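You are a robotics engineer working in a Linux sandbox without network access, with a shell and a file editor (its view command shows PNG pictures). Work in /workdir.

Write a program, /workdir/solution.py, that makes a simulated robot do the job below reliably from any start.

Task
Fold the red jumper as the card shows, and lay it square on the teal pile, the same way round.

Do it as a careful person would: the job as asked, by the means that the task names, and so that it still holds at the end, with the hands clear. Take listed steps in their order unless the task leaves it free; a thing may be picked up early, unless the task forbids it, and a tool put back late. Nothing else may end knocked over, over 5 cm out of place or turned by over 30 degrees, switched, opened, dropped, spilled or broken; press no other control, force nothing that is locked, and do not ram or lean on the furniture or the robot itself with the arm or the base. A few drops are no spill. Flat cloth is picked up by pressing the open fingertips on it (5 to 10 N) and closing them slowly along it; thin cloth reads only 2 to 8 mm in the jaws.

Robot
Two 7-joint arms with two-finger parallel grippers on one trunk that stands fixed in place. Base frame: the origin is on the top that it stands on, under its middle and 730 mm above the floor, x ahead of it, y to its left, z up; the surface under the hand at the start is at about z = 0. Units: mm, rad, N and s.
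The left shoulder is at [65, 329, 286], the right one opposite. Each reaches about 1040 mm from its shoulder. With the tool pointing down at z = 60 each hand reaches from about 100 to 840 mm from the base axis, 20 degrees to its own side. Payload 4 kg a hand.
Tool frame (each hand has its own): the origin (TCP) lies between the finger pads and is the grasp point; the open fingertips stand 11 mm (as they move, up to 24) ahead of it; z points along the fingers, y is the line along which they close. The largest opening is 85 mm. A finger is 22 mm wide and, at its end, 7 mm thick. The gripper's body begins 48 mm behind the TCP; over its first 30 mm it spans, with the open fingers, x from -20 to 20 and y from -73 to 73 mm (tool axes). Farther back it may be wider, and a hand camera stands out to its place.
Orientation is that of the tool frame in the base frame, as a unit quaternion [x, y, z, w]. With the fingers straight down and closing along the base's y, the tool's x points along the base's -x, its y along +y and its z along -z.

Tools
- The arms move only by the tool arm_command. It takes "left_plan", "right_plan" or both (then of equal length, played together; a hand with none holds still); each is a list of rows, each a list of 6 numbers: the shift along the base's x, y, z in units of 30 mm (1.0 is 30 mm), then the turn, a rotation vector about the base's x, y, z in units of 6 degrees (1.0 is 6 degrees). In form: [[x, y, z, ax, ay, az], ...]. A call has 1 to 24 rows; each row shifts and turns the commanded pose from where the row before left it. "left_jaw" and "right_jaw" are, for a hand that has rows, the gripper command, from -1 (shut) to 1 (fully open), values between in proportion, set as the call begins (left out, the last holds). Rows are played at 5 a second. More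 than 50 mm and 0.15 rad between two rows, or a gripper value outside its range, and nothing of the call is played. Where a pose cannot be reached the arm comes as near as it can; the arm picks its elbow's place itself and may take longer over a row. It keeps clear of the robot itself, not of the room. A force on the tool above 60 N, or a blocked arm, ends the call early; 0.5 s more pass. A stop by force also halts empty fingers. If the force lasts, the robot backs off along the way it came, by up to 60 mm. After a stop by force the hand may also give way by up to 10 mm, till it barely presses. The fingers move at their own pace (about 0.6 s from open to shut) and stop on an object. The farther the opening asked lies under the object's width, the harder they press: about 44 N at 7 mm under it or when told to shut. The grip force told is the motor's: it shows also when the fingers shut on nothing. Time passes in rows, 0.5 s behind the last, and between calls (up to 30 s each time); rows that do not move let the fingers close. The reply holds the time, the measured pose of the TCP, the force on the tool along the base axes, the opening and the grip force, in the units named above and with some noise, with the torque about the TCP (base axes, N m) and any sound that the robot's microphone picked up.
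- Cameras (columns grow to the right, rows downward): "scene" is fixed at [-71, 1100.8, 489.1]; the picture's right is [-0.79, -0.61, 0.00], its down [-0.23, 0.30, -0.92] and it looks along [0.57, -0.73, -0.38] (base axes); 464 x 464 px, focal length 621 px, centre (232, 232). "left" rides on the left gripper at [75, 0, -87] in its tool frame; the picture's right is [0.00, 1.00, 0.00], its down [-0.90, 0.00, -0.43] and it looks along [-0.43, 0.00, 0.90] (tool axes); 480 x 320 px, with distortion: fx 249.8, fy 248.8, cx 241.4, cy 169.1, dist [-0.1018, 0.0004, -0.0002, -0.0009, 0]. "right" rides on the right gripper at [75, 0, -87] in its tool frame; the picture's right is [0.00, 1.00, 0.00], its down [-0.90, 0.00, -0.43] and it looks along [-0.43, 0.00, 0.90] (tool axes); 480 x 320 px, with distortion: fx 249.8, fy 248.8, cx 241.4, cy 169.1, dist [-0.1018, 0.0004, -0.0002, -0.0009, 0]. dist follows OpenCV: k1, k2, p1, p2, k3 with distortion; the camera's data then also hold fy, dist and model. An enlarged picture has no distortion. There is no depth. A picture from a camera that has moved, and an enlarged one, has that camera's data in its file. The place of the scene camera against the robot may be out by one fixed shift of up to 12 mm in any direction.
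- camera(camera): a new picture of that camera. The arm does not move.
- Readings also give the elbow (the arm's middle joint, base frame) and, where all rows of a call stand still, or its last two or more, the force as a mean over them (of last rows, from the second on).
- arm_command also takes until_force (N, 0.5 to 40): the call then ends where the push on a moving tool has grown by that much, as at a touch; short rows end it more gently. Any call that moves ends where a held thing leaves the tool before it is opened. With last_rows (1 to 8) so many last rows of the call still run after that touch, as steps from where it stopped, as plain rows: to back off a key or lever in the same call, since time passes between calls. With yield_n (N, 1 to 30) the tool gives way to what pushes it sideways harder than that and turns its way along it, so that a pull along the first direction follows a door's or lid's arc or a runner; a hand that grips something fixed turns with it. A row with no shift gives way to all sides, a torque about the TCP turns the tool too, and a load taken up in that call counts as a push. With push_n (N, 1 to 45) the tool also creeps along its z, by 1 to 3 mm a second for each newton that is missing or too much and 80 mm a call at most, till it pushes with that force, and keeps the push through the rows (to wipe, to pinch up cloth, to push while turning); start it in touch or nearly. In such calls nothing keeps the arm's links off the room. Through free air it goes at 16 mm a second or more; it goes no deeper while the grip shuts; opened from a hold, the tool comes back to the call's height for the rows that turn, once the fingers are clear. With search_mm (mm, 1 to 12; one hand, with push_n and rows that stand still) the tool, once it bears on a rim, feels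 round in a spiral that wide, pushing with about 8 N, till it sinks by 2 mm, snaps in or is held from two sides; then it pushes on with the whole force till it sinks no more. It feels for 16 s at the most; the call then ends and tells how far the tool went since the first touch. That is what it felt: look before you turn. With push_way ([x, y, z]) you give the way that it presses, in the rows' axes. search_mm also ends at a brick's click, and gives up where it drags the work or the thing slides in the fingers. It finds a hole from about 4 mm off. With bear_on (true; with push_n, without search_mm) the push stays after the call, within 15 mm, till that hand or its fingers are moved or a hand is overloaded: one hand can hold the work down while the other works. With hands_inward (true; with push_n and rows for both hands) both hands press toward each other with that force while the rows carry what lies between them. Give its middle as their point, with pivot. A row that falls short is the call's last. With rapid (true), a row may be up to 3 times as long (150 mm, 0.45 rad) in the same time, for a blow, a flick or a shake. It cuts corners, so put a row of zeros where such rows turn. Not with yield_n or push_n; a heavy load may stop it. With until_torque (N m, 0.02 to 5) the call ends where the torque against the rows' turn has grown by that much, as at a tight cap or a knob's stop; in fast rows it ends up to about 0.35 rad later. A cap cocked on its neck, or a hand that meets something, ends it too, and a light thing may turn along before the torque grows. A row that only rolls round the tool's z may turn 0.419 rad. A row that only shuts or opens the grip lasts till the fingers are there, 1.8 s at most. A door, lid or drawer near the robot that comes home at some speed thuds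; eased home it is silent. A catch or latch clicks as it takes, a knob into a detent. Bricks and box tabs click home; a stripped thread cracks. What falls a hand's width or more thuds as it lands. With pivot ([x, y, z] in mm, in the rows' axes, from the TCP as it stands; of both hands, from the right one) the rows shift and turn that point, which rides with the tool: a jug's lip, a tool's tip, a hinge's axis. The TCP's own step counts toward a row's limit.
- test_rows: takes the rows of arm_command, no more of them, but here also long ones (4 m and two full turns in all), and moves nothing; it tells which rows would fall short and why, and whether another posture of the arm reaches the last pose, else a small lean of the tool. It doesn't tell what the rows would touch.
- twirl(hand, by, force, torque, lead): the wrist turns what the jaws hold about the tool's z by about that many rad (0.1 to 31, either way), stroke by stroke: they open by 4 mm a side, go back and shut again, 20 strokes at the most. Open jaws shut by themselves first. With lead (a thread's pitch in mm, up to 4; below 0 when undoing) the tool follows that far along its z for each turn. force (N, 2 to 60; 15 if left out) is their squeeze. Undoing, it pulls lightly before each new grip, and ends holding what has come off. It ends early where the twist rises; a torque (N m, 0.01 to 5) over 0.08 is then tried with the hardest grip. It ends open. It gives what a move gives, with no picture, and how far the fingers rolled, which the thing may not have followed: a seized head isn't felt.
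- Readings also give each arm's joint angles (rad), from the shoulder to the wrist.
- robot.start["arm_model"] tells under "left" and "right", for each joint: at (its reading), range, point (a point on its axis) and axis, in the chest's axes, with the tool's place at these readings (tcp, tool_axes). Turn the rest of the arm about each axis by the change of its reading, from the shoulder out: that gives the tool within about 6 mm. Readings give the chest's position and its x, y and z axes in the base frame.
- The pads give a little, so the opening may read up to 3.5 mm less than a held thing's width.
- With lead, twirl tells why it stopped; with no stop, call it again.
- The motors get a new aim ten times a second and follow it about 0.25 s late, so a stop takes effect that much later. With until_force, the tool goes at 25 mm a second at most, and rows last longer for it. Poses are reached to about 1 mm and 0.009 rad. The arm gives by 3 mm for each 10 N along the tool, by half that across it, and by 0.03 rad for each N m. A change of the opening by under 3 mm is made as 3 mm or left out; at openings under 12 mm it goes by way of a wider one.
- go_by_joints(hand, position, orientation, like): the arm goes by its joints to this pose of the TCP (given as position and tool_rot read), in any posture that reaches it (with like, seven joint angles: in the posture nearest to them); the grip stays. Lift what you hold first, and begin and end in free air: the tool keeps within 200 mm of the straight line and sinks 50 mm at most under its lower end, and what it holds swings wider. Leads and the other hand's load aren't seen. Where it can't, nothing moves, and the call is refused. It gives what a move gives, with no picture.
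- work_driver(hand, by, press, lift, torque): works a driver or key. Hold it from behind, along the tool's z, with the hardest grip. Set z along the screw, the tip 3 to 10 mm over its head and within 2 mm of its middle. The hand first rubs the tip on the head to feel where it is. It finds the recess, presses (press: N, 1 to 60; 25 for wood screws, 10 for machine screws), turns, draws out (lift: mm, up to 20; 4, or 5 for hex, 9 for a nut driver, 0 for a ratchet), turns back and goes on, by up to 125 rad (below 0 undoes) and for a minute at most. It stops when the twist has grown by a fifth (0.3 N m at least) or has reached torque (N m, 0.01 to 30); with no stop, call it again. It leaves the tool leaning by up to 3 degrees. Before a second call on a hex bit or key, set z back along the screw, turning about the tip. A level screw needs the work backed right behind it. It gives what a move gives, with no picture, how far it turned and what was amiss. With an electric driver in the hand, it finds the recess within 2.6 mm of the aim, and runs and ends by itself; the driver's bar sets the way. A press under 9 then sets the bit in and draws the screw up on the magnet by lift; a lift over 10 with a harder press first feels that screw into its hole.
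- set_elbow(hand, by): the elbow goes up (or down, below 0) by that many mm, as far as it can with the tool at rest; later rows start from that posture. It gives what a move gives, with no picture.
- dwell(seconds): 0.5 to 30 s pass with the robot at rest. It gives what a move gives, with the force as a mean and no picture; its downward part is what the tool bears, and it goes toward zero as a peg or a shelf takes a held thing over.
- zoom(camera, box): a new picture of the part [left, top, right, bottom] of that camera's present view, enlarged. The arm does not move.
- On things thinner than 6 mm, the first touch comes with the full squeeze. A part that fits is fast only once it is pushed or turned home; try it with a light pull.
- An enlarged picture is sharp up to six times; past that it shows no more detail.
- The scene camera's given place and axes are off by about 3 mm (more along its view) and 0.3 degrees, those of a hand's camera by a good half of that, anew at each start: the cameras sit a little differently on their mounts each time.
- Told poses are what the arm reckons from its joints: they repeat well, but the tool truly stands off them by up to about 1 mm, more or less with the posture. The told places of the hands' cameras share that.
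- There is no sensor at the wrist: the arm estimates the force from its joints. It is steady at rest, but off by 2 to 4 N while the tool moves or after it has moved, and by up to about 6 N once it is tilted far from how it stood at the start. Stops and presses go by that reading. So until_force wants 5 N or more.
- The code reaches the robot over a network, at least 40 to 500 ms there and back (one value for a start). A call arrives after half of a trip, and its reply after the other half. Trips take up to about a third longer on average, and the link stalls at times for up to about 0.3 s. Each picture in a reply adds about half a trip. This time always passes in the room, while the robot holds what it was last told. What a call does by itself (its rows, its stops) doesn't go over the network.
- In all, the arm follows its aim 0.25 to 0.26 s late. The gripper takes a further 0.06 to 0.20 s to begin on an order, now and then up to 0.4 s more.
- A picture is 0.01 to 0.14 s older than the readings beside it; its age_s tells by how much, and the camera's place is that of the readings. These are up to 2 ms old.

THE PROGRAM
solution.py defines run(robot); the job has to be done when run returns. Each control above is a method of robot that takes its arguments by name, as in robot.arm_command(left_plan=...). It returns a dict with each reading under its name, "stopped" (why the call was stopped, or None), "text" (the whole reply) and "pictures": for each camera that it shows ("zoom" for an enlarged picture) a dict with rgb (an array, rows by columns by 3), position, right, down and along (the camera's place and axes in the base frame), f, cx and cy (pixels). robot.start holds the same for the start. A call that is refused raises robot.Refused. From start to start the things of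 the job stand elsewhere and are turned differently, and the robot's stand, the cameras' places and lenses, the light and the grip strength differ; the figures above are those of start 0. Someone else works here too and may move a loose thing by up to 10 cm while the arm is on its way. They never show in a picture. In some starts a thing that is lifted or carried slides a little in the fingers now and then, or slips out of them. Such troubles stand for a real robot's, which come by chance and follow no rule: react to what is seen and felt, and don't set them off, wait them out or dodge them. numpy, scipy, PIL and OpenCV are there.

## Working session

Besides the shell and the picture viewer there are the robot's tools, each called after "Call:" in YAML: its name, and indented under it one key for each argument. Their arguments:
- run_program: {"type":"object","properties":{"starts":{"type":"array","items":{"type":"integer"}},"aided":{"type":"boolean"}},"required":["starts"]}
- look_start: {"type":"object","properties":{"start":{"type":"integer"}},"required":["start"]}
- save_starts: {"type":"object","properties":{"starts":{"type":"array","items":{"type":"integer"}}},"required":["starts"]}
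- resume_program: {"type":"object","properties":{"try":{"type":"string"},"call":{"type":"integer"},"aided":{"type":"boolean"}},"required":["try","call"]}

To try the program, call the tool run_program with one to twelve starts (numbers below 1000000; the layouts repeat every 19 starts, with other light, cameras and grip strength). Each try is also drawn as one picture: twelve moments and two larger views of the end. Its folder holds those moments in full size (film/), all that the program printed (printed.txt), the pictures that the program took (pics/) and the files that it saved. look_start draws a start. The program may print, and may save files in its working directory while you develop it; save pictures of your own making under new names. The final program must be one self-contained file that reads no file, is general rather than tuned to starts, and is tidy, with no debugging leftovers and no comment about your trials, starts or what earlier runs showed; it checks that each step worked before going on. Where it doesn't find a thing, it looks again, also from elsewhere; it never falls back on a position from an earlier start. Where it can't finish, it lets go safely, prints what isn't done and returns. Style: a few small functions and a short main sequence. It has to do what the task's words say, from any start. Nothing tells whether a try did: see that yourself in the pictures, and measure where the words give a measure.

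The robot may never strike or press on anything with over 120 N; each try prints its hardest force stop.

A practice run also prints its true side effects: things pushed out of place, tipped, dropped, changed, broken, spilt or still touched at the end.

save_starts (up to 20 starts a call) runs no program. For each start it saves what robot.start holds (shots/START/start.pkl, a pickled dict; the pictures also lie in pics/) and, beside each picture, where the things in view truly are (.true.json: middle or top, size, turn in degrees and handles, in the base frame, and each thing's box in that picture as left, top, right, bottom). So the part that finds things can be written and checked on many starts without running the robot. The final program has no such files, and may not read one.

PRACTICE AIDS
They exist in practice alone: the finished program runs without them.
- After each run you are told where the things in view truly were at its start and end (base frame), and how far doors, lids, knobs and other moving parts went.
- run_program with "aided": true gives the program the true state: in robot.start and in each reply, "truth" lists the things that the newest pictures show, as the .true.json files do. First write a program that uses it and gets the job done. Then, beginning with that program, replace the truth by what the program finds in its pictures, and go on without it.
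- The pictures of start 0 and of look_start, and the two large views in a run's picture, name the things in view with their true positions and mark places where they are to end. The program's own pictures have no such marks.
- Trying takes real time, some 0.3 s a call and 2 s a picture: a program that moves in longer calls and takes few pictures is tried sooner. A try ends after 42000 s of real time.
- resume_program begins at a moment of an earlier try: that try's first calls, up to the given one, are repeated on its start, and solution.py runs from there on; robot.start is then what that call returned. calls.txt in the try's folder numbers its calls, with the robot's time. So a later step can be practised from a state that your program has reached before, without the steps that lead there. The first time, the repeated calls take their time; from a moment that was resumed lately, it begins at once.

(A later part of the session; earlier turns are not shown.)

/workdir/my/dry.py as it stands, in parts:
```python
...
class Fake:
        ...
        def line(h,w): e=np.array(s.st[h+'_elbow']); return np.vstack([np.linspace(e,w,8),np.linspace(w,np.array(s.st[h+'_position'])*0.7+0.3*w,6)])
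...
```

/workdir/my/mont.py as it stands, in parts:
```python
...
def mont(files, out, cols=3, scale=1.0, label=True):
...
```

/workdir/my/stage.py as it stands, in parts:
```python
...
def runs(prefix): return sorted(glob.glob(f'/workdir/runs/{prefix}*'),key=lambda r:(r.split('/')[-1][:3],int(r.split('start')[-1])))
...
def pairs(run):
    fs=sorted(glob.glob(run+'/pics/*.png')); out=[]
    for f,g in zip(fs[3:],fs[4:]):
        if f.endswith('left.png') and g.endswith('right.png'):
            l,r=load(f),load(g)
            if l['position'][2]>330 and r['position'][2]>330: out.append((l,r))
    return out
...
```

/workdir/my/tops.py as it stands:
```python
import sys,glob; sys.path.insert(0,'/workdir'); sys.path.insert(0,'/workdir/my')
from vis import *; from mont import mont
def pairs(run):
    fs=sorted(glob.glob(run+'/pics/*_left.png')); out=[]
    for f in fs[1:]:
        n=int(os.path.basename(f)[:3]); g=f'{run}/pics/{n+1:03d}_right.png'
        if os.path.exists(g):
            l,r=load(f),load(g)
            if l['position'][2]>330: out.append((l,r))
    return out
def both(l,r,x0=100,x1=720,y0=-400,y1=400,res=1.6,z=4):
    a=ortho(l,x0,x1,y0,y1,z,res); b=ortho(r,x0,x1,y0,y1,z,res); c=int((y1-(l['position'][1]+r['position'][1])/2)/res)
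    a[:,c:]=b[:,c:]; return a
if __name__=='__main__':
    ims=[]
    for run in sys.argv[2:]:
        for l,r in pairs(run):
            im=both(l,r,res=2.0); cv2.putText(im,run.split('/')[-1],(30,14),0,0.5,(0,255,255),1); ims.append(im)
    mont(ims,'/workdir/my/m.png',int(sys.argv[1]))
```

```bash
cd /workdir && ls runs | tail -30; for s in 382 386 393 394; do echo == $s; ls runs/020_start$s; tail -25 runs/020_start$s/log.txt; tail -8 runs/020_start$s/printed.txt; done
```

```text
018_start2
018_start4
018_start5
018_start6
018_start7
018_start8
019_start19
019_start20
019_start21
019_start22
019_start24
019_start245
019_start25
019_start27
019_start28
019_start31
019_start32
019_start33
020_start380
020_start381
020_start382
020_start383
020_start385
020_start386
020_start388
020_start389
020_start392
020_start393
020_start394
020_start395
== 382
calls.txt
film
film.png
log.txt
pics
printed.txt
solution.py
[down] t=201.3 real=1572 l:[332, 71, 221, 45, 0, 0] F[-1, -1, 1] w39.7 sw2 r:[415, -421, 1, 24, -2, 5] F[1, 0, 4] w36.0 sw4
[shut] t=202.5 real=1587 l:[332, 71, 221, 45, 0, 0] F[-1, -1, 1] w39.7 sw2 r:[408, -404, 2, 24, -2, 6] F[2, 0, 2] w2.9 sw4
[laid] t=207.1 real=1650 l:[332, 72, 221, 45, 0, 0] F[-1, -1, 1] w39.7 sw2 r:[413, -113, 15, -42, -13, -15] F[0, 0, 0] w2.9 sw-2
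[look] t=214.2 real=1692 l:[330, -129, 380, 78, 0, 6] F[0, 0, -1] w39.7 sw2 r:[330, -389, 381, -90, 0, -6] F[2, 1, -1] w40.0 sw4
    truth centre=[413, -154, 13] own_corners=[[428, -55, 16], [435, -114, 32], [277, -310, 10], [405, -71, 14]] neck=[289, -182, 3] top_z=41 0.34
    sleeve 30:-13/-73 55:15/-80 100:47/-66 160:66/-85 220:66/-85 280:67/-83 340:35/-60 ends 10 405
[down] t=221.1 real=1706 l:[466, -48, 3, 123, 1, -12] F[-2, 2, -1] w35.7 sw0 r:[523, -160, 3, -57, -11, 5] F[2, 0, 4] w36.0 sw-4
[shut] t=222.9 real=1736 l:[451, -58, 3, 124, 1, -12] F[-2, 1, 3] w3.2 sw0 r:[507, -170, 3, -56, -10, 5] F[1, 0, 2] w2.0 sw-4
   TROUBLE arm_command None ["left hand out of reach, approached as far as the arm can: row 12 (row 12: the arm would meet the robot's body; short by 11.0 mm and 0.017 rad)"] [([291.3, -178.1, 119.3], [1.833, 0.883, 0.935, 1.518, -0.452, 0.911, -3.058], [-17.1, 10.9, 549.0]), ([354.9, -296.6, 109.3], [-0.412, 0.316, -0.201, 2.414, -0.726, 0.426, -0.091], [176.1, -387.1, 685.9])]
Traceback (most recent call last):
  File "solution.py", line 665, in run
    try: _run(robot)
         ~~~~^^^^^^^
  File "solution.py", line 612, in run
    fold_hem(arms, body, points)
    ~~~~~~~~^^^^^^^^^^^^^^^^^^^^
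  File "solution.py", line 556, in fold_hem
    arms.move({h: arc(arms.pose(h), pose(body.at(u, upper + 62 * k), 23, body.angle + 90 * k, 22 * body.u - 10 * k * body.v),
    ~~~~~~~~~^^^^^^^^^^^^^^^^^^^^^^^^^^^^^^^^^^^^^^^^^^^^^^^^^^^^^^^^^^^^^^^^^^^^^^^^^^^^^^^^^^^^^^^^^^^^^^^^^^^^^^^^^^^^^^^^
  File "solution.py", line 222, in move
    raise Trouble(f"a move ended {miss:.0f} mm short ({self.state['stopped'] or 'out of reach'})")
<run_path>.Trouble: a move ended 84 mm short (out of reach)

== 386
calls.txt
film
film.png
log.txt
pics
printed.txt
solution.py
[flipped] t=87.4 real=1242 l:[657, -100, 9, 90, 0, -5] F[1, 0, -2] w3.6 sw2 r:[658, -307, 8, -90, -5, 0] F[1, -1, 0] w2.4 sw18
[look] t=93.7 real=1273 l:[392, -44, 379, 89, 0, 6] F[1, 0, -3] w40.4 sw-2 r:[392, -304, 381, -90, 0, -6] F[0, -1, -2] w40.4 sw4
    truth centre=[492, -202, 5] own_corners=[[449, 150, 29], [480, -461, 17], [379, -361, 1], [388, -56, 10]] neck=[332, -202, 2] top_z=30 0.87
    frame [ 335.5 -198.1] -1.0031802845243887 30:95/-125 55:142/-178 100:351/-263 160:156/-311 220:139/-147 280:128/-132 340:120/-118 ends -9 358
[down] t=103.9 real=1283 l:[401, -56, 3, -1, 0, -6] F[1, -1, 2] w36.4 sw10 r:[390, -528, 220, -45, 0, 0] F[0, 0, 0] w40.4 sw-2
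[shut] t=105.5 real=1299 l:[400, -74, 2, -1, 0, -6] F[2, 0, 2] w3.2 sw10 r:[390, -528, 220, -45, 0, 0] F[0, -1, 0] w40.4 sw-2
[laid] t=107.4 real=1322 l:[398, -152, 16, -1, 6, 25] F[1, -1, 0] w3.2 sw-4 r:[390, -528, 221, -45, 0, 0] F[0, -1, -1] w40.4 sw-2
   TROUBLE arm_command stopped in row 9 (left hand): the arm was blocked (hand on something outside); the commanded pose is now the measured one [] [([672.2, -101.3, 127.2], [0.6, 1.084, -0.028, 0.658, 0.017, 1.18, -0.635], [370.0, 125.1, 483.1]), ([389.9, -528.0, 244.4], [-0.361, 0.248, 0.229, 1.787, -0.059, 1.115, -0.182], [155.9, -372.1, 693.0])]
Traceback (most recent call last):
  File "solution.py", line 665, in run
    try: _run(robot)
         ~~~~^^^^^^^
  File "solution.py", line 606, in run
    fold_side(arms, body, hand, points)
    ~~~~~~~~~^^^^^^^^^^^^^^^^^^^^^^^^^^
  File "solution.py", line 520, in fold_side
    pinch(arms, {h: job[0] for h, job in jobs.items()}, 36, 18 * inward, press=0.5)
    ~~~~~^^^^^^^^^^^^^^^^^^^^^^^^^^^^^^^^^^^^^^^^^^^^^^^^^^^^^^^^^^^^^^^^^^^^^^^^^^
  File "solution.py", line 375, in pinch
    arms.move({h: [shifted(g, z=np.clip(arms.pose(h)[2], 100, 150)), shifted(g, z=50)] for h, g in first.items()}, jaw=width)
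    ~~~~~~~~~^^^^^^^^^^^^^^^^^^^^^^^^^^^^^^^^^^^^^^^^^^^^^^^^^^^^^^^^^^^^^^^^^^^^^^^^^^^^^^^^^^^^^^^^^^^^^^^^^^^^^^^^^^^^^^^^
  File "solution.py", line 222, in move
    raise Trouble(f"a move ended {miss:.0f} mm short ({self.state['stopped'] or 'out of reach'})")
<run_path>.Trouble: a move ended 54 mm short (stopped in row 9 (left hand): the arm was blocked (hand on something outside); the commanded pose is now the measured one)

== 393
calls.txt
film
film.png
log.txt
pics
printed.txt
solution.py
[flipped] t=80.4 real=1217 l:[654, 149, 8, 90, -4, 0] F[0, 0, 3] w3.6 sw-6 r:[654, -67, 7, -90, -4, 0] F[1, -1, -1] w2.5 sw4
[look] t=86.8 real=1245 l:[384, 200, 380, 90, 0, 6] F[-1, 0, 1] w40.3 sw0 r:[384, -60, 380, -90, 0, -6] F[0, 0, -1] w40.3 sw2
    truth centre=[489, 28, 4] own_corners=[[441, 391, 23], [475, -224, 11], [388, -141, 2], [368, 168, 1]] neck=[327, 12, 2] top_z=32 0.88
    frame [333.6  11.4] 3.9495476105162086 30:116/-126 55:180/-179 100:250/-286 160:357/-148 220:151/-147 280:138/-138 340:126/-120 ends -13 356
[down] t=98.5 real=1261 l:[387, 159, 3, 4, 1, -6] F[1, 2, 10] w36.4 sw4 r:[663, 154, 3, 4, 15, -3] F[0, 1, 2] w36.4 sw12
[shut] t=100.2 real=1281 l:[388, 142, 3, 4, 0, -6] F[0, 3, 12] w2.2 sw4 r:[664, 136, 4, 4, 14, -5] F[-1, 2, 2] w3.2 sw12
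[laid] t=102.5 real=1308 l:[392, 63, 16, 4, 4, 25] F[-1, 0, 2] w2.2 sw-14 r:[659, 118, 21, 5, 3, 24] F[-21, 4, 10] w2.9 sw28
   TROUBLE arm_command stopped in row 3 (right hand): the arm was blocked (hand on something outside); the commanded pose is now the measured one [] [([393.0, 30.8, 124.7], [1.031, 0.635, 0.283, 1.641, 0.021, 1.023, -0.871], [193.7, 117.1, 622.9]), ([644.4, 74.8, 52.6], [0.424, 1.239, -0.367, 0.599, 0.145, 1.292, -0.569], [424.1, -172.2, 425.0])]
Traceback (most recent call last):
  File "solution.py", line 665, in run
    try: _run(robot)
         ~~~~^^^^^^^
  File "solution.py", line 606, in run
    fold_side(arms, body, hand, points)
    ~~~~~~~~~^^^^^^^^^^^^^^^^^^^^^^^^^^
  File "solution.py", line 522, in fold_side
    let_go(arms, list(jobs), 22 * inward)
    ~~~~~~^^^^^^^^^^^^^^^^^^^^^^^^^^^^^^^
  File "solution.py", line 387, in let_go
    arms.move({h: [shifted(arms.pose(h), way, 9), shifted(arms.pose(h), 1.25 * way, 85) * HALF_LEAN] for h in hands})
    ~~~~~~~~~^^^^^^^^^^^^^^^^^^^^^^^^^^^^^^^^^^^^^^^^^^^^^^^^^^^^^^^^^^^^^^^^^^^^^^^^^^^^^^^^^^^^^^^^^^^^^^^^^^^^^^^^
  File "solution.py", line 222, in move
    raise Trouble(f"a move ended {miss:.0f} mm short ({self.state['stopped'] or 'out of reach'})")
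<run_path>.Trouble: a move ended 79 mm short (stopped in row 3 (right hand): the arm was blocked (hand on something outside); the commanded pose is now the measured one)

== 394
calls.txt
film
film.png
log.txt
pics
printed.txt
solution.py
    hem {'left': array([218., 132.]), 'right': array([226., -76.])} 420.7
[down] t=68.3 real=1102 l:[218, 132, 1, 86, 0, 0] F[-2, -2, 5] w36.3 sw0 r:[226, -75, 1, -81, 0, 0] F[1, 0, 5] w36.3 sw0
[shut] t=69.3 real=1140 l:[219, 131, 2, 87, 0, 0] F[1, -2, 1] w3.6 sw0 r:[227, -75, 2, -81, 0, 0] F[2, 2, 5] w3.1 sw0
[flipped] t=72.6 real=1200 l:[605, 132, 9, 90, -4, 0] F[0, 1, -3] w3.6 sw-4 r:[605, -76, 8, -90, -4, 0] F[1, 2, 2] w3.1 sw-8
[look] t=78.9 real=1229 l:[336, 188, 380, 90, 0, 6] F[0, 0, -3] w40.3 sw2 r:[335, -72, 380, -90, 0, -6] F[2, 0, 1] w40.3 sw-2
    truth centre=[439, 26, 5] own_corners=[[400, 364, 32], [434, -261, 5], [343, -134, 1], [328, 165, 1]] neck=[305, 9, 2] top_z=32 0.86
    frame [287.9  15.9] 1.1156871151822063 30:105/-114 55:188/-154 100:363/-295 160:154/-144 220:149/-143 280:135/-135 340:124/-116 ends 3 356
   TROUBLE arm_command stopped in row 4 (right hand): the force on the tool passed its limit at 68 N (the readings are from after the stop); the commanded pose is now the measured one [] [([346.7, 163.2, 100.2], [0.412, 0.38, -0.026, 2.217, -0.178, 0.513, -0.304], [205.1, 271.9, 677.0]), ([628.0, 155.6, 142.6], [0.799, 1.22, 0.115, 0.305, 0.08, 1.499, -0.768], [339.0, -50.1, 429.8])]
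Traceback (most recent call last):
  File "solution.py", line 665, in run
    try: _run(robot)
         ~~~~^^^^^^^
  File "solution.py", line 606, in run
    fold_side(arms, body, hand, points)
    ~~~~~~~~~^^^^^^^^^^^^^^^^^^^^^^^^^^
  File "solution.py", line 520, in fold_side
    pinch(arms, {h: job[0] for h, job in jobs.items()}, 36, 18 * inward, press=0.5)
    ~~~~~^^^^^^^^^^^^^^^^^^^^^^^^^^^^^^^^^^^^^^^^^^^^^^^^^^^^^^^^^^^^^^^^^^^^^^^^^^
  File "solution.py", line 375, in pinch
    arms.move({h: [shifted(g, z=np.clip(arms.pose(h)[2], 100, 150)), shifted(g, z=50)] for h, g in first.items()}, jaw=width)
    ~~~~~~~~~^^^^^^^^^^^^^^^^^^^^^^^^^^^^^^^^^^^^^^^^^^^^^^^^^^^^^^^^^^^^^^^^^^^^^^^^^^^^^^^^^^^^^^^^^^^^^^^^^^^^^^^^^^^^^^^^
  File "solution.py", line 222, in move
    raise Trouble(f"a move ended {miss:.0f} mm short ({self.state['stopped'] or 'out of reach'})")
<run_path>.Trouble: a move ended 70 mm short (stopped in row 4 (right hand): the force on the tool passed its limit at 68 N (the readings are from after the stop); the commanded pose is now the measured one)
```

```bash
cd /workdir && for s in 380 381 382 383 385 386 388 389 392 393 394 395; do echo == $s; grep -E "variant|frame|side|sleeve|packet|RESULT|TROUBLE|REFUSED" runs/020_start$s/log.txt | grep -v "fold_side\|lay_sleeve" | cut -c1-260; done; cat my/stage.py my/last.py my/mont.py
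```

```text
== 380
variant {'single': 0, 'cuff_v': 25, 'land': 18, 'bite': 38, 'tilt': 8, 'press': 1, 'steps': 3, 'roll': -30} card [476. 600.] pile [288.4 611.7] 12.994616508483887 y 0
    frame [217.4 -35.5] 0.5335844781686891 30:85/-82 55:138/-139 100:235/-231 160:324/-305 220:146/-305 280:138/-137 340:126/-125 ends 8 355
    side 30:70/-82 55:79/-139 100:172/-231 160:296/-310 220:87/-306 280:86/-136 340:81/-125 ends 9 357 (array([148.7, 298.4]), 79.19774206787854)
    sleeve 30:70/-82 55:79/-139 100:58/-231 160:83/-310 220:86/-306 280:86/-136 340:79/-125 ends 8 357
    side 30:69/-71 55:78/-80 100:59/-180 160:84/-269 220:88/-85 280:86/-86 340:81/-81 ends 10 355 (array([ 195.1, -282.2]), -69.15332094711098)
    sleeve 30:69/-71 55:78/-78 100:62/-57 160:83/-85 220:88/-85 280:86/-86 340:81/-80 ends 11 355
    packet 30:72/-72 55:80/-84 100:78/-86 160:85/-86 ends 11 190
RESULT u -61 87 v -82 79 box [-69.9 -85.4] [99.2 81.5] pile 288.0 612.0 13
    in pile frame: corners [[-69.0, 83.0], [-51.0, -91.0], [95.0, -68.0], [80.0, 73.0]] neck [31.3 -4.9] top 108.0
== 381
variant {'single': 0, 'cuff_v': 25, 'land': 18, 'bite': 38, 'tilt': 12, 'press': 1, 'steps': 3, 'roll': -30} card [524. 668.] pile [335.6 651.3] 34.85445785522461 y 58.0
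    frame [321.6  10.9] -0.5838758114397128 30:89/-121 55:152/-173 100:247/-252 160:350/-286 220:136/-145 280:127/-133 340:122/-118 ends -7 358
    side 30:76/-121 55:84/-173 100:290/-252 160:94/-313 220:98/-145 280:99/-132 340:105/-119 ends -7 358 (array([111.2, 287.8]), 86.7333829028252)
    sleeve 30:77/-121 55:82/-173 100:88/-252 160:91/-313 220:98/-144 280:99/-132 340:105/-119 ends -7 358
    side 30:74/-76 55:80/-93 100:88/-246 160:91/-276 220:98/-105 280:99/-105 340:105/-103 ends -7 360 (array([ 154.8, -274.5]), -76.886653550442)
    sleeve 30:74/-75 55:80/-79 100:88/-81 160:92/-96 220:98/-103 280:98/-105 340:105/-101 ends -7 358
    packet 30:88/-101 55:105/-110 100:109/-115 160:91/-110 ends -7 186
RESULT u -57 87 v -101 99 box [ -58.4 -109. ] [ 92.3 112.7] pile 336.0 651.0 35
    in pile frame: corners [[-58.0, 97.0], [-49.0, -94.0], [102.0, -92.0], [89.0, 107.0]] neck [39.7 -4.9] top 100.0
== 382
variant {'single': 1, 'cuff_v': 25, 'land': 18, 'bite': 38, 'tilt': 18, 'press': 1, 'steps': 3, 'roll': -30} card [468. 308.] pile [274.3 422.2] -26.939525604248047 y -137.0
    frame [ 236.3 -259.1] 33.599076668829774 30:-30/-277 55:-5/-282 100:45/-135 160:114/-115 220:180/-100 280:210/-83 340:248/-64 ends -10 406
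    side 30:-32/-291 55:-6/-282 100:45/-135 160:114/-115 220:177/-98 280:210/-82 340:30/-63 ends -9 401 (array([307.4, 190. ]), 38.47249952745073)
    sleeve 30:-32/-291 55:-4/-282 100:44/-135 160:65/-114 220:64/-98 280:62/-82 340:30/-63 ends -9 401
    side 30:-18/-213 55:1/-243 100:47/-66 160:64/-85 220:63/-84 280:62/-81 340:33/-57 ends 2 403 (array([  59.4, -239.9]), -99.54249212646445)
    sleeve 30:-13/-73 55:15/-80 100:47/-66 160:66/-85 220:66/-85 280:67/-83 340:35/-60 ends 10 405
   TROUBLE arm_command None ["left hand out of reach, approached as far as the arm can: row 12 (row 12: the arm would meet the robot's body; short by 11.0 mm and 0.017 rad)"] [([291.3, -178.1, 119.3], [1.833, 0.883, 0.935, 1.518, -0.452, 0.911, -3.058], [-17.1
== 383
variant {'single': 1, 'cuff_v': 25, 'land': 18, 'bite': 30, 'tilt': 12, 'press': 1, 'steps': 3, 'roll': -30} card [516. 408.] pile [327.2 437.3] -14.420768737792969 y -37.0
    frame [ 283.9 -113.9] 3.7867896913351733 30:51/-93 55:131/-147 100:238/-235 160:368/-272 220:154/-138 280:141/-133 340:125/-125 ends 2 363
    side 30:50/-92 55:79/-147 100:198/-235 160:305/-293 220:102/-138 280:98/-131 340:84/-122 ends 2 366 (array([140. , 313.6]), 81.42620649545934)
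    sleeve 30:51/-93 55:78/-147 100:61/-235 160:87/-292 220:93/-138 280:102/-131 340:103/-122 ends 2 366
    side 30:50/-73 55:77/-81 100:63/-216 160:87/-138 220:92/-105 280:102/-118 340:104/-118 ends 4 367 (array([ 346.7, -118.3]), -21.019470896195468)
    sleeve 30:31/-63 55:71/-81 100:66/-139 160:88/-200 220:95/-47 280:108/-40 340:110/-35 ends 19 376
    packet 30:33/-69 55:75/-82 100:84/-156 160:86/-205 ends 15 199
RESULT u -73 87 v -100 85 box [ -80.1 -113.6] [93.4 91.8] pile 327.0 437.0 -14
    in pile frame: corners [[-74.0, -104.0], [6.0, -141.0], [105.0, 62.0], [-57.0, 93.0]] neck [47.5 -4.6] top 101.0
== 385
variant {'single': 1, 'cuff_v': 25, 'land': 18, 'bite': 30, 'tilt': 18, 'press': 1, 'steps': 3, 'roll': -30} card [464. 316.] pile [282.4 346.1] 16.8583984375 y -129.0
    frame [ 252.4 -192.5] 4.823796003440925 30:-32/-66 55:74/-120 100:186/-249 160:352/-290 220:139/-147 280:132/-138 340:119/-109 ends 22 368
    side 30:-32/-66 55:62/-121 100:170/-250 160:315/-295 220:137/-148 280:129/-137 340:115/-109 ends 22 378 (array([176.4, 309.9]), 74.39715616004368)
    sleeve 30:-26/-65 55:34/-122 100:80/-250 160:82/-295 220:89/-147 280:110/-137 340:115/-110 ends 22 377
    side 30:-26/-59 55:35/-77 100:81/-247 160:82/-274 220:90/-118 280:109/-123 340:115/-97 ends 22 376 (array([ 153.7, -272.1]), -77.0187829078407)
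    sleeve 30:-26/-57 55:33/-75 100:79/-77 160:80/-78 220:90/-114 280:110/-124 340:115/-103 ends 22 376
    packet 30:-26/-65 55:78/-89 100:91/-143 160:76/-140 ends 22 203
RESULT u -104 67 v -100 102 box [-108.4 -105.2] [ 68.8 105.2] pile 282.0 346.0 17
    in pile frame: corners [[-66.0, 90.0], [-83.0, -95.0], [51.0, -105.0], [61.0, 107.0]] neck [ 1.7 51.7] top 131.0
== 386
variant {'single': 1, 'cuff_v': 25, 'land': 18, 'bite': 38, 'tilt': 12, 'press': 1, 'steps': 3, 'roll': -30} card [528. 320.] pile [329.8 270.4] 22.109447479248047 y -174.41648325706842
    frame [ 335.5 -198.1] -1.0031802845243887 30:95/-125 55:142/-178 100:351/-263 160:156/-311 220:139/-147 280:128/-132 340:120/-118 ends -9 358
   TROUBLE arm_command stopped in row 9 (left hand): the arm was blocked (hand on something outside); the commanded pose is now the measured one [] [([672.2, -101.3, 127.2], [0.6, 1.084, -0.028, 0.658, 0.017, 1.18, -0.635], [370.0, 125.1, 483.1]), ([389.9, -52
<run_path>.Trouble: a move ended 54 mm short (stopped in row 9 (left hand): the arm was blocked (hand on something outside); the commanded pose is now the measured one)
== 388
variant {'single': 0, 'cuff_v': 25, 'land': 18, 'bite': 38, 'tilt': 12, 'press': 1, 'steps': 1, 'roll': -30} card [524. 412.] pile [332.3 463.3] -21.037513732910156 y -33.0
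    frame [257.9 -63. ] -0.16787203968149175 30:117/-127 55:180/-186 100:246/-251 160:341/-307 220:146/-307 280:136/-135 340:123/-127 ends -4 356
    side 30:73/-126 55:81/-184 100:172/-251 160:287/-310 220:88/-315 280:86/-134 340:87/-125 ends -4 356 (array([148.6, 288. ]), 78.8058666861721)
    sleeve 30:75/-126 55:80/-185 100:70/-251 160:86/-310 220:90/-315 280:86/-134 340:87/-126 ends -4 356
    side 30:75/-78 55:80/-97 100:70/-199 160:86/-272 220:88/-87 280:85/-87 340:85/-87 ends -4 358 (array([ 189., -283.]), -70.39602855545864)
    sleeve 30:74/-78 55:80/-84 100:70/-83 160:86/-87 220:88/-87 280:85/-87 340:87/-87 ends -4 358
    packet 30:80/-86 55:81/-88 100:80/-87 160:86/-89 ends 0 180
RESULT u -73 92 v -80 88 box [-73.9 -82.6] [94.4 92.8] pile 332.0 463.0 -21
    in pile frame: corners [[-72.0, -81.0], [98.0, -79.0], [99.0, 86.0], [-67.0, 97.0]] neck [71.4  5.7] top 101.0
== 389
variant {'single': 1, 'cuff_v': 25, 'land': 18, 'bite': 38, 'tilt': 18, 'press': 1, 'steps': 3, 'roll': -30} card [520. 696.] pile [328.5 680. ] 6.809049606323242 y 86.0
    frame [273.  50.] 3.5377839422585833 30:65/-72 55:122/-127 100:221/-221 160:309/-315 220:247/-145 280:145/-139 340:127/-128 ends 13 360
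    side 30:60/-70 55:78/-127 100:182/-220 160:271/-330 220:105/-146 280:110/-138 340:113/-128 ends 14 358 (array([141. , 291.1]), 80.49730600135534)
    sleeve 30:59/-70 55:78/-127 100:79/-221 160:57/-329 220:90/-145 280:105/-137 340:114/-129 ends 14 358
    side 30:59/-68 55:78/-81 100:79/-224 160:68/-294 220:90/-101 280:106/-93 340:114/-87 ends 16 358 (array([ 168.5, -294.8]), -75.12807612591519)
    sleeve 30:59/-67 55:78/-81 100:80/-78 160:68/-81 220:90/-95 280:106/-92 340:114/-86 ends 16 359
    packet 30:95/-68 55:96/-91 100:105/-95 160:96/-95 ends 18 195
RESULT u -71 88 v -84 90 box [-72.9 -88.2] [ 91.8 100.3] pile 329.0 680.0 7
    in pile frame: corners [[-65.0, 97.0], [-76.0, -90.0], [70.0, -96.0], [98.0, 104.0]] neck [72.5 -3.7] top 101.0
== 392
variant {'single': 1, 'cuff_v': 25, 'land': 18, 'bite': 30, 'tilt': 12, 'press': 1, 'steps': 3, 'roll': -45} card [468. 340.] pile [270.9 393.3] -23.198593139648438 y -105.0
    frame [ 251.3 -122.7] 1.5364101793426228 30:120/-121 55:184/-174 100:257/-289 160:351/-324 220:150/-142 280:137/-135 340:127/-119 ends -9 357
    side 30:88/-121 55:99/-174 100:255/-289 160:98/-337 220:110/-142 280:116/-134 340:120/-120 ends -9 356 (array([128.8, 273.9]), 82.58731083046818)
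    sleeve 30:86/-121 55:91/-174 100:92/-289 160:96/-337 220:101/-142 280:114/-133 340:122/-120 ends -9 356
    side 30:86/-80 55:91/-108 100:92/-253 160:97/-271 220:101/-101 280:114/-102 340:122/-89 ends -9 355 (array([ 140.3, -271.9]), -79.95759760864559)
    sleeve 30:86/-79 55:91/-82 100:92/-57 160:96/-88 220:101/-94 280:114/-92 340:122/-88 ends -9 355
    packet 30:111/-90 55:113/-96 100:112/-99 160:95/-98 ends -7 181
RESULT u -75 65 v -62 100 box [-76.9 -71.4] [ 95.3 114.5] pile 271.0 393.0 -23
    in pile frame: corners [[-65.0, -54.0], [37.0, -73.0], [103.0, 93.0], [-48.0, 115.0]] neck [ 62.2 -12.9] top 106.0
== 393
variant {'single': 0, 'cuff_v': 25, 'land': 18, 'bite': 30, 'tilt': 8, 'press': 1, 'steps': 3, 'roll': -30} card [520. 680.] pile [326.7 647.9] -2.4895553588867188 y 70.0
    frame [333.6  11.4] 3.9495476105162086 30:116/-126 55:180/-179 100:250/-286 160:357/-148 220:151/-147 280:138/-138 340:126/-120 ends -13 356
   TROUBLE arm_command stopped in row 3 (right hand): the arm was blocked (hand on something outside); the commanded pose is now the measured one [] [([393.0, 30.8, 124.7], [1.031, 0.635, 0.283, 1.641, 0.021, 1.023, -0.871], [193.7, 117.1, 622.9]), ([644.4, 74
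<run_path>.Trouble: a move ended 79 mm short (stopped in row 3 (right hand): the arm was blocked (hand on something outside); the commanded pose is now the measured one)
== 394
variant {'single': 0, 'cuff_v': 25, 'land': 18, 'bite': 38, 'tilt': 12, 'press': 3, 'steps': 3, 'roll': -30} card [472. 668.] pile [277.9 645. ] -34.38034439086914 y 58.0
    frame [287.9  15.9] 1.1156871151822063 30:105/-114 55:188/-154 100:363/-295 160:154/-144 220:149/-143 280:135/-135 340:124/-116 ends 3 356
   TROUBLE arm_command stopped in row 4 (right hand): the force on the tool passed its limit at 68 N (the readings are from after the stop); the commanded pose is now the measured one [] [([346.7, 163.2, 100.2], [0.412, 0.38, -0.026, 2.217, -0.178, 0.513, -0.3
== 395
variant {'single': 0, 'cuff_v': 55, 'land': 18, 'bite': 38, 'tilt': 12, 'press': 1, 'steps': 3, 'roll': -45} card [516. 440.] pile [317.  399.7] -21.250503540039062 y -44.41654089383064
    frame [279.9 -68.3] 1.806747896120075 30:120/-120 55:183/-181 100:252/-270 160:351/-320 220:143/-144 280:130/-131 340:120/-120 ends -9 356
    side 30:70/-119 55:85/-181 100:200/-269 160:238/-337 220:84/-144 280:84/-131 340:82/-119 ends -9 356 (array([137.9, 271.6]), 80.47555635939301)
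    sleeve 30:71/-119 55:75/-179 100:61/-269 160:82/-337 220:84/-144 280:84/-131 340:80/-120 ends -9 356
    side 30:71/-81 55:75/-96 100:61/-224 160:82/-298 220:84/-87 280:84/-89 340:80/-83 ends -9 357 (array([ 166.4, -293.3]), -75.45579140769247)
    sleeve 30:71/-81 55:75/-84 100:61/-59 160:82/-87 220:84/-89 280:86/-89 340:80/-81 ends -9 358
    packet 30:76/-85 55:77/-86 100:78/-88 160:82/-88 ends -8 177
RESULT u -74 93 v -80 83 box [-77.5 -82.6] [95.1 91.5] pile 317.0 400.0 -21
    in pile frame: corners [[-78.0, -74.0], [95.0, -78.0], [97.0, 76.0], [-59.0, 97.0]] neck [80.6  8.1] top 101.0
"""stage.py cols prefix tag[:n]... : top views of all runs with the prefix"""
import sys,glob,re; sys.path.insert(0,'/workdir'); sys.path.insert(0,'/workdir/my')
from tops import *
def runs(prefix): return sorted(glob.glob(f'/workdir/runs/{prefix}*'),key=lambda r:(r.split('/')[-1][:3],int(r.split('start')[-1])))
def tags(run): return [m for m in re.findall(r'^\[(\w+)\]',open(run+'/log.txt').read(),re.M) if m.startswith(('look','side','hemmed'))]
def pairs(run):
    fs=sorted(glob.glob(run+'/pics/*.png')); out=[]
    for f,g in zip(fs[3:],fs[4:]):
        if f.endswith('left.png') and g.endswith('right.png'):
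            l,r=load(f),load(g)
            if l['position'][2]>330 and r['position'][2]>330: out.append((l,r))
    return out
if __name__=='__main__':
    ims=[]; box=eval(os.environ.get('BOX','(140,600,-250,250)')); res=float(os.environ.get('RES',1.5)); only=os.environ.get('ONLY','').split()
    for run in runs(sys.argv[2]):
        if only and run.split('start')[-1] not in only: continue
        ps=pairs(run); tg=tags(run); v=[l for l in open(run+'/log.txt') if l.startswith('variant')]
        for want in sys.argv[3:]:
            name,_,n=want.partition(':'); idx=[i for i,t in enumerate(tg) if t==name]
            if len(idx)<=int(n or 0) or idx[int(n or 0)]>=len(ps): continue
            im=both(*ps[idx[int(n or 0)]],*box,res=res); im=(255*(im/255.)**0.7).astype(np.uint8)
            cv2.putText(im,run.split('start')[-1]+' '+(v[0][8:-1] if v else ''),(30,14),0,0.45,(255,0,0),1); ims.append(im)
    mont(ims,'/workdir/my/m.png',int(sys.argv[1]))
"""last.py cols scale prefix starts spec... ; spec = cam:index (from the end)"""
import sys,glob; sys.path.insert(0,'/workdir'); sys.path.insert(0,'/workdir/my')
import cv2,numpy as np
from mont import mont
ims=[]; H=int(sys.argv[2])
for s in sys.argv[4].split():
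    run=glob.glob(f'/workdir/runs/{sys.argv[3]}*_start{s}')[0]
    for spec in sys.argv[5:]:
        cam,i=spec.split(':'); fs=sorted(glob.glob(f'{run}/pics/*_{cam}.png')); im=cv2.imread(fs[int(i)])
        im=cv2.resize(im,(int(H*1.4),H),interpolation=cv2.INTER_AREA); im=(255*(im/255.)**0.7).astype(np.uint8); cv2.putText(im,s,(4,14),0,0.5,(255,0,0),1); ims.append(im)
mont(ims,'/workdir/my/m.png',int(sys.argv[1]))
import sys, cv2, numpy as np
def mont(files, out, cols=3, scale=1.0, label=True):
    ims=[cv2.imread(f) if isinstance(f,str) else f for f in files]
    ims=[cv2.resize(i,None,fx=scale,fy=scale,interpolation=cv2.INTER_CUBIC if scale>1 else cv2.INTER_AREA) for i in ims]
    h=max(i.shape[0] for i in ims); w=max(i.shape[1] for i in ims)
    rows=(len(ims)+cols-1)//cols
    M=np.zeros((rows*h,cols*w,3),np.uint8)
    for k,i in enumerate(ims):
        r,c=divmod(k,cols)
        M[r*h:r*h+i.shape[0],c*w:c*w+i.shape[1]]=i
        if label and isinstance(files[k],str):
            p=files[k].split('/')
            cv2.putText(M,(p[1]+' ' if len(p)>2 else '')+p[-1][:-4],(c*w+4,r*h+14),0,0.45,(0,255,255),1,cv2.LINE_AA)
    cv2.imwrite(out,M)
if __name__=='__main__':
    mont(sys.argv[4:],sys.argv[1],int(sys.argv[2]),float(sys.argv[3]))
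```

```bash
cd /workdir && cat my/tops.py; ls runs/020_start380/pics | head -80; cat runs/020_start388/log.txt | cut -c1-220
```

```text
import sys,glob; sys.path.insert(0,'/workdir'); sys.path.insert(0,'/workdir/my')
from vis import *; from mont import mont
def pairs(run):
    fs=sorted(glob.glob(run+'/pics/*_left.png')); out=[]
    for f in fs[1:]:
        n=int(os.path.basename(f)[:3]); g=f'{run}/pics/{n+1:03d}_right.png'
        if os.path.exists(g):
            l,r=load(f),load(g)
            if l['position'][2]>330: out.append((l,r))
    return out
def both(l,r,x0=100,x1=720,y0=-400,y1=400,res=1.6,z=4):
    a=ortho(l,x0,x1,y0,y1,z,res); b=ortho(r,x0,x1,y0,y1,z,res); c=int((y1-(l['position'][1]+r['position'][1])/2)/res)
    a[:,c:]=b[:,c:]; return a
if __name__=='__main__':
    ims=[]
    for run in sys.argv[2:]:
        for l,r in pairs(run):
            im=both(l,r,res=2.0); cv2.putText(im,run.split('/')[-1],(30,14),0,0.5,(0,255,255),1); ims.append(im)
    mont(ims,'/workdir/my/m.png',int(sys.argv[1]))
000_left.json
000_left.png
000_right.json
000_right.png
000_scene.json
000_scene.png
007_left.json
007_left.png
008_scene.json
008_scene.png
010_left.json
010_left.png
011_right.json
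011_right.png
031_left.json
031_left.png
032_right.json
032_right.png
042_left.json
042_left.png
043_right.json
043_right.png
059_left.json
059_left.png
060_right.json
060_right.png
072_left.json
072_left.png
073_right.json
073_right.png
088_left.json
088_left.png
089_right.json
089_right.png
101_left.json
101_left.png
102_right.json
102_right.png
115_left.json
115_left.png
116_right.json
116_right.png
126_left.json
126_left.png
127_right.json
127_right.png
130_left.json
130_left.png
132_left.json
132_left.png
133_scene.json
133_scene.png
138_left.json
138_left.png
140_left.json
140_left.png
141_scene.json
141_scene.png
variant {'single': 0, 'cuff_v': 25, 'land': 18, 'bite': 38, 'tilt': 12, 'press': 1, 'steps': 1, 'roll': -30} card [524. 412.] pile [332.3 463.3] -21.037513732910156 y -33.0
[heap] t=29.7 real=27 l:[501, 94, 179, 90, 0, 0] F[-1, 1, 0] w40.8 sw4 r:[501, -126, 180, -90, 0, 0] F[0, -1, -1] w40.3 sw-2
    tips [473.8  48.3] [569.5 -92.8] [21.  -6.7]
[down] t=46.7 real=129 l:[483, 53, 4, -86, 0, -1] F[-2, 0, 6] w30.0 sw2 r:[580, -87, 2, -33, 0, 0] F[-1, 0, 6] w30.7 sw2
[shut] t=48.3 real=234 l:[482, 52, 4, -86, 0, 0] F[-3, 0, 5] w3.6 sw2 r:[579, -86, 3, -33, 0, 1] F[-1, 1, 5] w7.2 sw2
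    truth centre=[487, -27, 23] own_corners=[[482, 72, 6], [592, -91, 2], [520, -64, 9], [435, -46, 3]] neck=[544, 13, 2] top_z=84 0.19
[up] t=55.4 real=612 l:[330, 301, 330, 90, 0, 0] F[-2, -1, 0] w2.9 sw6 r:[331, -369, 328, 90, 0, 0] F[0, 2, 0] w6.0 sw0
[drawn] t=61.7 real=891 l:[467, 283, 12, 70, 0, 0] F[-1, 0, -1] w2.9 sw-12 r:[467, -349, 12, 110, 0, 0] F[0, -1, -1] w4.8 sw4
[look] t=71.2 real=990 l:[388, 96, 381, 90, 0, 6] F[-1, 0, 0] w40.1 sw-10 r:[388, -163, 381, -90, 0, -6] F[1, 0, 0] w40.1 sw-10
    truth centre=[347, -58, 6] own_corners=[[446, 279, 24], [471, -340, 3], [292, -223, 1], [291, 96, 1]] neck=[249, -65, 2] top_z=29 0.66
    hem {'left': array([198.,  40.]), 'right': array([ 196., -168.])} 388.7
[down] t=80.3 real=1012 l:[198, 40, 1, 73, 0, -2] F[0, 1, 4] w36.5 sw4 r:[197, -168, 2, -88, 0, -8] F[0, 2, 7] w36.5 sw0
[shut] t=81.3 real=1050 l:[199, 39, 2, 73, 0, -3] F[0, 0, 4] w2.9 sw4 r:[197, -167, 4, -88, 0, -8] F[1, 1, 7] w3.1 sw0
[flipped] t=84.5 real=1140 l:[586, 40, 8, 90, -10, 0] F[-1, 0, 0] w2.9 sw6 r:[587, -167, 9, -90, -10, 0] F[0, 2, 0] w3.1 sw2
[look] t=89.9 real=1175 l:[387, 98, 380, 90, 0, 6] F[-1, 0, 0] w39.6 sw2 r:[386, -162, 379, -90, 0, -6] F[-2, 1, 1] w40.1 sw2
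    truth centre=[427, -58, 4] own_corners=[[447, 275, 24], [472, -339, 3], [296, -215, 1], [303, 95, 1]] neck=[253, -59, 2] top_z=29 0.93
    frame [257.9 -63. ] -0.16787203968149175 30:117/-127 55:180/-186 100:246/-251 160:341/-307 220:146/-307 280:136/-135 340:123/-127 ends -4 356
[down] t=97.9 real=1184 l:[321, 81, 3, 0, 0, -6] F[-2, 1, 8] w36.0 sw8 r:[597, 51, 1, 0, 0, -6] F[-1, -1, 1] w36.5 sw10
[shut] t=99.4 real=1202 l:[321, 62, 3, 0, 0, -6] F[0, 1, 5] w2.9 sw8 r:[596, 33, 2, 0, 0, -6] F[-1, -1, 2] w3.1 sw10
[laid] t=101.6 real=1231 l:[320, -15, 16, 0, 6, 25] F[-1, -1, -1] w2.4 sw0 r:[597, 13, 11, 0, 0, 25] F[0, -1, 1] w3.1 sw24
[look] t=111.5 real=1259 l:[387, 67, 379, 90, 0, 6] F[0, 0, 0] w40.3 sw-4 r:[387, -193, 380, -90, 0, -6] F[1, 1, -1] w40.1 sw2
    truth centre=[423, -81, 6] own_corners=[[405, 206, 28], [472, -339, 3], [296, -215, 1], [312, -15, 23]] neck=[252, -60, 2] top_z=34 0.78
    side 30:73/-126 55:81/-184 100:172/-251 160:287/-310 220:88/-315 280:86/-134 340:87/-125 ends -4 356 (array([148.6, 288. ]), 78.8058666861721)
[down] t=117.3 real=1266 l:[406, 219, 1, -11, -1, -6] F[-2, 2, 2] w36.7 sw2 r:[387, -394, 221, -45, 0, 0] F[0, 0, 0] w40.1 sw0
[shut] t=118.3 real=1276 l:[403, 201, 2, -12, -1, -6] F[0, 1, 2] w2.4 sw2 r:[387, -394, 221, -45, 0, 0] F[0, 0, 0] w40.1 sw0
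[laid] t=123.3 real=1332 l:[555, -89, 16, 80, -16, 0] F[0, 1, 0] w2.4 sw-16 r:[387, -394, 221, -45, 0, 0] F[0, 0, 0] w40.1 sw0
[look] t=130.1 real=1355 l:[387, 67, 380, 90, 0, 6] F[-1, 0, -1] w40.3 sw-14 r:[387, -194, 379, -90, 0, -6] F[0, -1, -1] w40.1 sw2
    truth centre=[440, -117, 7] own_corners=[[588, -95, 6], [472, -339, 3], [296, -215, 1], [316, -19, 23]] neck=[253, -60, 2] top_z=40 0.68
    sleeve 30:75/-126 55:80/-185 100:70/-251 160:86/-310 220:90/-315 280:86/-134 340:87/-126 ends -4 356
[down] t=141.3 real=1366 l:[596, -182, 3, 0, 10, 4] F[-1, -1, 0] w36.5 sw10 r:[320, -207, 3, 0, 0, 6] F[-1, -1, 11] w36.5 sw6
[shut] t=142.8 real=1385 l:[596, -164, 3, 0, 8, 6] F[-1, 0, 2] w3.1 sw10 r:[321, -189, 3, -1, 0, 6] F[0, -2, 10] w3.6 sw4
[laid] t=145.2 real=1414 l:[595, -138, 11, 0, 0, -25] F[-2, 0, -1] w3.1 sw26 r:[320, -110, 16, 0, 6, -25] F[-1, -2, 0] w3.1 sw-14
[look] t=155.2 real=1439 l:[387, 67, 380, 90, 0, 6] F[0, 0, -1] w40.3 sw0 r:[387, -193, 380, -90, 0, -6] F[0, -1, 0] w40.3 sw-6
    truth centre=[435, -96, 8] own_corners=[[589, -97, 6], [459, -338, 5], [297, -111, 27], [316, -19, 23]] neck=[254, -61, 2] top_z=39 0.55
    side 30:75/-78 55:80/-97 100:70/-199 160:86/-272 220:88/-87 280:85/-87 340:85/-87 ends -4 358 (array([ 189., -283.]), -70.39602855545864)
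[down] t=163.6 real=1447 l:[387, 267, 220, 45, 0, 0] F[-1, -1, 0] w40.3 sw0 r:[444, -340, 1, 19, -2, 5] F[1, 0, 3] w36.0 sw4
[shut] t=164.6 real=1458 l:[387, 267, 220, 45, 0, 0] F[-1, -1, 0] w40.3 sw0 r:[438, -323, 3, 20, -2, 6] F[0, 0, 5] w2.9 sw4
[laid] t=169.6 real=1523 l:[387, 267, 220, 45, 0, 0] F[-1, -1, 0] w40.3 sw0 r:[569, -39, 15, -80, -20, -3] F[0, 0, -1] w2.9 sw-12
[look] t=176.3 real=1548 l:[387, 67, 380, 90, 0, 6] F[-1, 0, 0] w40.3 sw0 r:[387, -193, 381, -90, 0, -6] F[0, 0, -1] w39.6 sw-4
    truth centre=[453, -65, 9] own_corners=[[589, -97, 6], [579, -49, 20], [321, -128, 40], [316, -19, 23]] neck=[254, -61, 2] top_z=41 0.44
    sleeve 30:74/-78 55:80/-84 100:70/-83 160:86/-87 220:88/-87 280:85/-87 340:87/-87 ends -4 358
[down] t=181.8 real=1560 l:[603, -2, 3, 90, -6, -10] F[-1, 0, 1] w36.5 sw4 r:[607, -126, 3, -90, -6, 10] F[-1, 0, 4] w35.5 sw-12
[shut] t=182.8 real=1575 l:[586, -2, 5, 90, -6, -10] F[0, 0, 4] w3.6 sw4 r:[590, -126, 5, -90, -6, 10] F[1, 0, 5] w3.6 sw-12
[laid] t=186.9 real=1645 l:[298, -3, 23, 89, 22, -10] F[0, 0, 0] w3.1 sw-14 r:[297, -127, 23, -91, 15, 1] F[-1, -1, 1] w3.6 sw-10
[look] t=192.3 real=1691 l:[388, 67, 380, 90, 0, 6] F[-2, 1, -2] w40.1 sw-12 r:[387, -193, 381, -90, 0, -6] F[0, 0, 1] w40.3 sw-10
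    truth centre=[375, -66, 18] own_corners=[[420, -108, 21], [421, -29, 32], [315, -143, 20], [318, -19, 18]] neck=[255, -62, 2] top_z=47 0.22
    packet 30:80/-86 55:81/-88 100:80/-87 160:86/-89 ends 0 180
[down] t=210.1 real=1723 l:[296, -2, 5, 90, 12, -12] F[-1, 0, 4] w48.5 sw-2 r:[289, -130, 3, 90, 10, 2] F[0, 0, 8] w45.6 sw-6
[shut] t=212.0 real=1772 l:[318, -4, 8, 90, 12, -12] F[-1, -1, 9] w8.9 sw-2 r:[311, -129, 7, 90, 13, 4] F[-1, 0, 16] w10.3 sw-8
[lifted] t=215.8 real=1854 l:[391, -2, 235, 89, 0, -12] F[-1, -1, -2] w7.7 sw10 r:[391, -132, 234, 90, -1, 9] F[0, 1, -1] w8.4 sw18
    truth centre=[398, -65, 164] own_corners=[[405, -106, 119], [416, -27, 124], [396, -145, 218], [397, -22, 228]] neck=[370, -62, 232] top_z=264 0.08
[over] t=221.3 real=1963 l:[274, 556, 218, 69, -4, -11] F[-1, -1, -1] w7.7 sw0 r:[227, 435, 219, 70, -1, 19] F[-1, 1, 1] w8.4 sw36
[placed] t=223.8 real=2018 l:[398, 506, 70, 69, -32, 0] F[-3, 0, 1] w7.2 sw-2 r:[351, 387, 72, 68, -22, 24] F[0, 2, 1] w8.4 sw46
    truth centre=[321, 471, 69] own_corners=[[267, 446, 69], [303, 519, 63], [337, 380, 57], [385, 488, 55]] neck=[362, 458, 85] top_z=101 0.18
[end] t=232.2 real=2097 l:[370, 412, 300, 90, 20, 12] F[0, 0, -1] w30.5 sw-4 r:[387, 34, 219, 45, 0, 0] F[0, 0, 0] w30.5 sw20
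    truth centre=[322, 471, 69] own_corners=[[265, 447, 68], [303, 519, 62], [338, 381, 63], [383, 490, 57]] neck=[401, 443, 75] top_z=101 0.23
RESULT u -73 92 v -80 88 box [-73.9 -82.6] [94.4 92.8] pile 332.0 463.0 -21
    in pile frame: corners [[-72.0, -81.0], [98.0, -79.0], [99.0, 86.0], [-67.0, 97.0]] neck [71.4  5.7] top 101.0
```

```bash
cd /workdir && cat vis.py | head -60; cat > my/looks.py <<'EOF'
"""looks.py cols prefix "starts" idx... : top views of look pairs, centred on the look line. env BOX=(x0,x1,dy0,dy1) RES"""
import sys,glob,re; sys.path.insert(0,'/workdir'); sys.path.insert(0,'/workdir/my')
from tops import *
from stage import runs,pairs
if __name__=='__main__':
    ims=[]; box=eval(os.environ.get('BOX','(150,720,-400,400)')); res=float(os.environ.get('RES',1.7)); only=sys.argv[3].split()
    for run in runs(sys.argv[2]):
        s=run.split('start')[-1]
        if only and s not in only: continue
        ps=pairs(run)
        for i in sys.argv[4:]:
            i=int(i)
            if i>=len(ps) or -i>len(ps): continue
            l,r=ps[i]; y=(l['position'][1]+r['position'][1])/2
            im=both(l,r,box[0],box[1],round(y)+box[2],round(y)+box[3],res=res,z=float(os.environ.get('Z',6))); im=(255*(im/255.)**0.7).astype(np.uint8)
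            cv2.putText(im,f'{s} #{i}',(30,14),0,0.5,(255,0,0),1); ims.append(im)
    mont(ims,'/workdir/my/m.png',int(sys.argv[1]))
EOF
python3 my/looks.py 4 020 "" 0
```

```text
import json, glob, os, numpy as np, cv2
def load(f):
    j=json.load(open(f[:-4]+'.json')); p={k:(np.array(v) if isinstance(v,list) else v) for k,v in j.items()}
    p['rgb']=cv2.imread(f)[...,::-1].copy(); return p
def project(p, X):
    d=np.asarray(X,float)-p['position']; z=np.maximum(d@p['along'],1e-3)
    x=d@p['right']/z; y=d@p['down']/z
    if 'dist' in p:
        k1,k2,p1,p2,k3=p['dist']; r=np.minimum(x*x+y*y,2.5); g=1+r*(k1+r*(k2+r*k3))
        x,y=x*g+2*p1*x*y+p2*(r+2*x*x), y*g+p1*(r+2*y*y)+2*p2*x*y
    return np.stack([p['cx']+p['f']*x,p['cy']+p.get('fy',p['f'])*y],-1)
def rays(p, uv):
    K=np.array([[p['f'],0,p['cx']],[0,p.get('fy',p['f']),p['cy']],[0,0,1]])
    n=cv2.undistortPoints(np.asarray(uv,float).reshape(-1,1,2),K,np.array(p.get('dist',np.zeros(5)),float)).reshape(-1,2)
    return n[:,:1]*p['right']+n[:,1:]*p['down']+p['along']
def ground(p,uv,z=0):
    d=rays(p,uv); return p['position']+d*((z-p['position'][2])/d[:,2:])
def ortho(p, x0=50,x1=750,y0=-550,y1=450, z=3, res=1.0, grid=True):
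    xs=np.arange(x1,x0,-res); ys=np.arange(y1,y0,-res)
    X=np.stack(np.broadcast_arrays(xs[:,None],ys[None,:],float(z)),-1)
    uv=project(p,X).astype(np.float32)
    im=cv2.remap(p['rgb'],uv[...,0],uv[...,1],cv2.INTER_CUBIC)[...,::-1].copy()
    if grid:
        for x in range(int(np.ceil(x0/100))*100,int(x1),100):
            for y in range(int(np.ceil(y0/100))*100,int(y1),100):
                c=(int((y1-y)/res),int((x1-x)/res)); cv2.drawMarker(im,c,(255,255,0),cv2.MARKER_CROSS,7,1)
            cv2.putText(im,str(x),(2,int((x1-x)/res)+4),0,0.4,(255,255,0),1)
        for y in range(int(np.ceil(y0/100))*100,int(y1),100): cv2.putText(im,str(y),(int((y1-y)/res)-12,im.shape[0]-4),0,0.4,(255,255,0),1)
    return im
```

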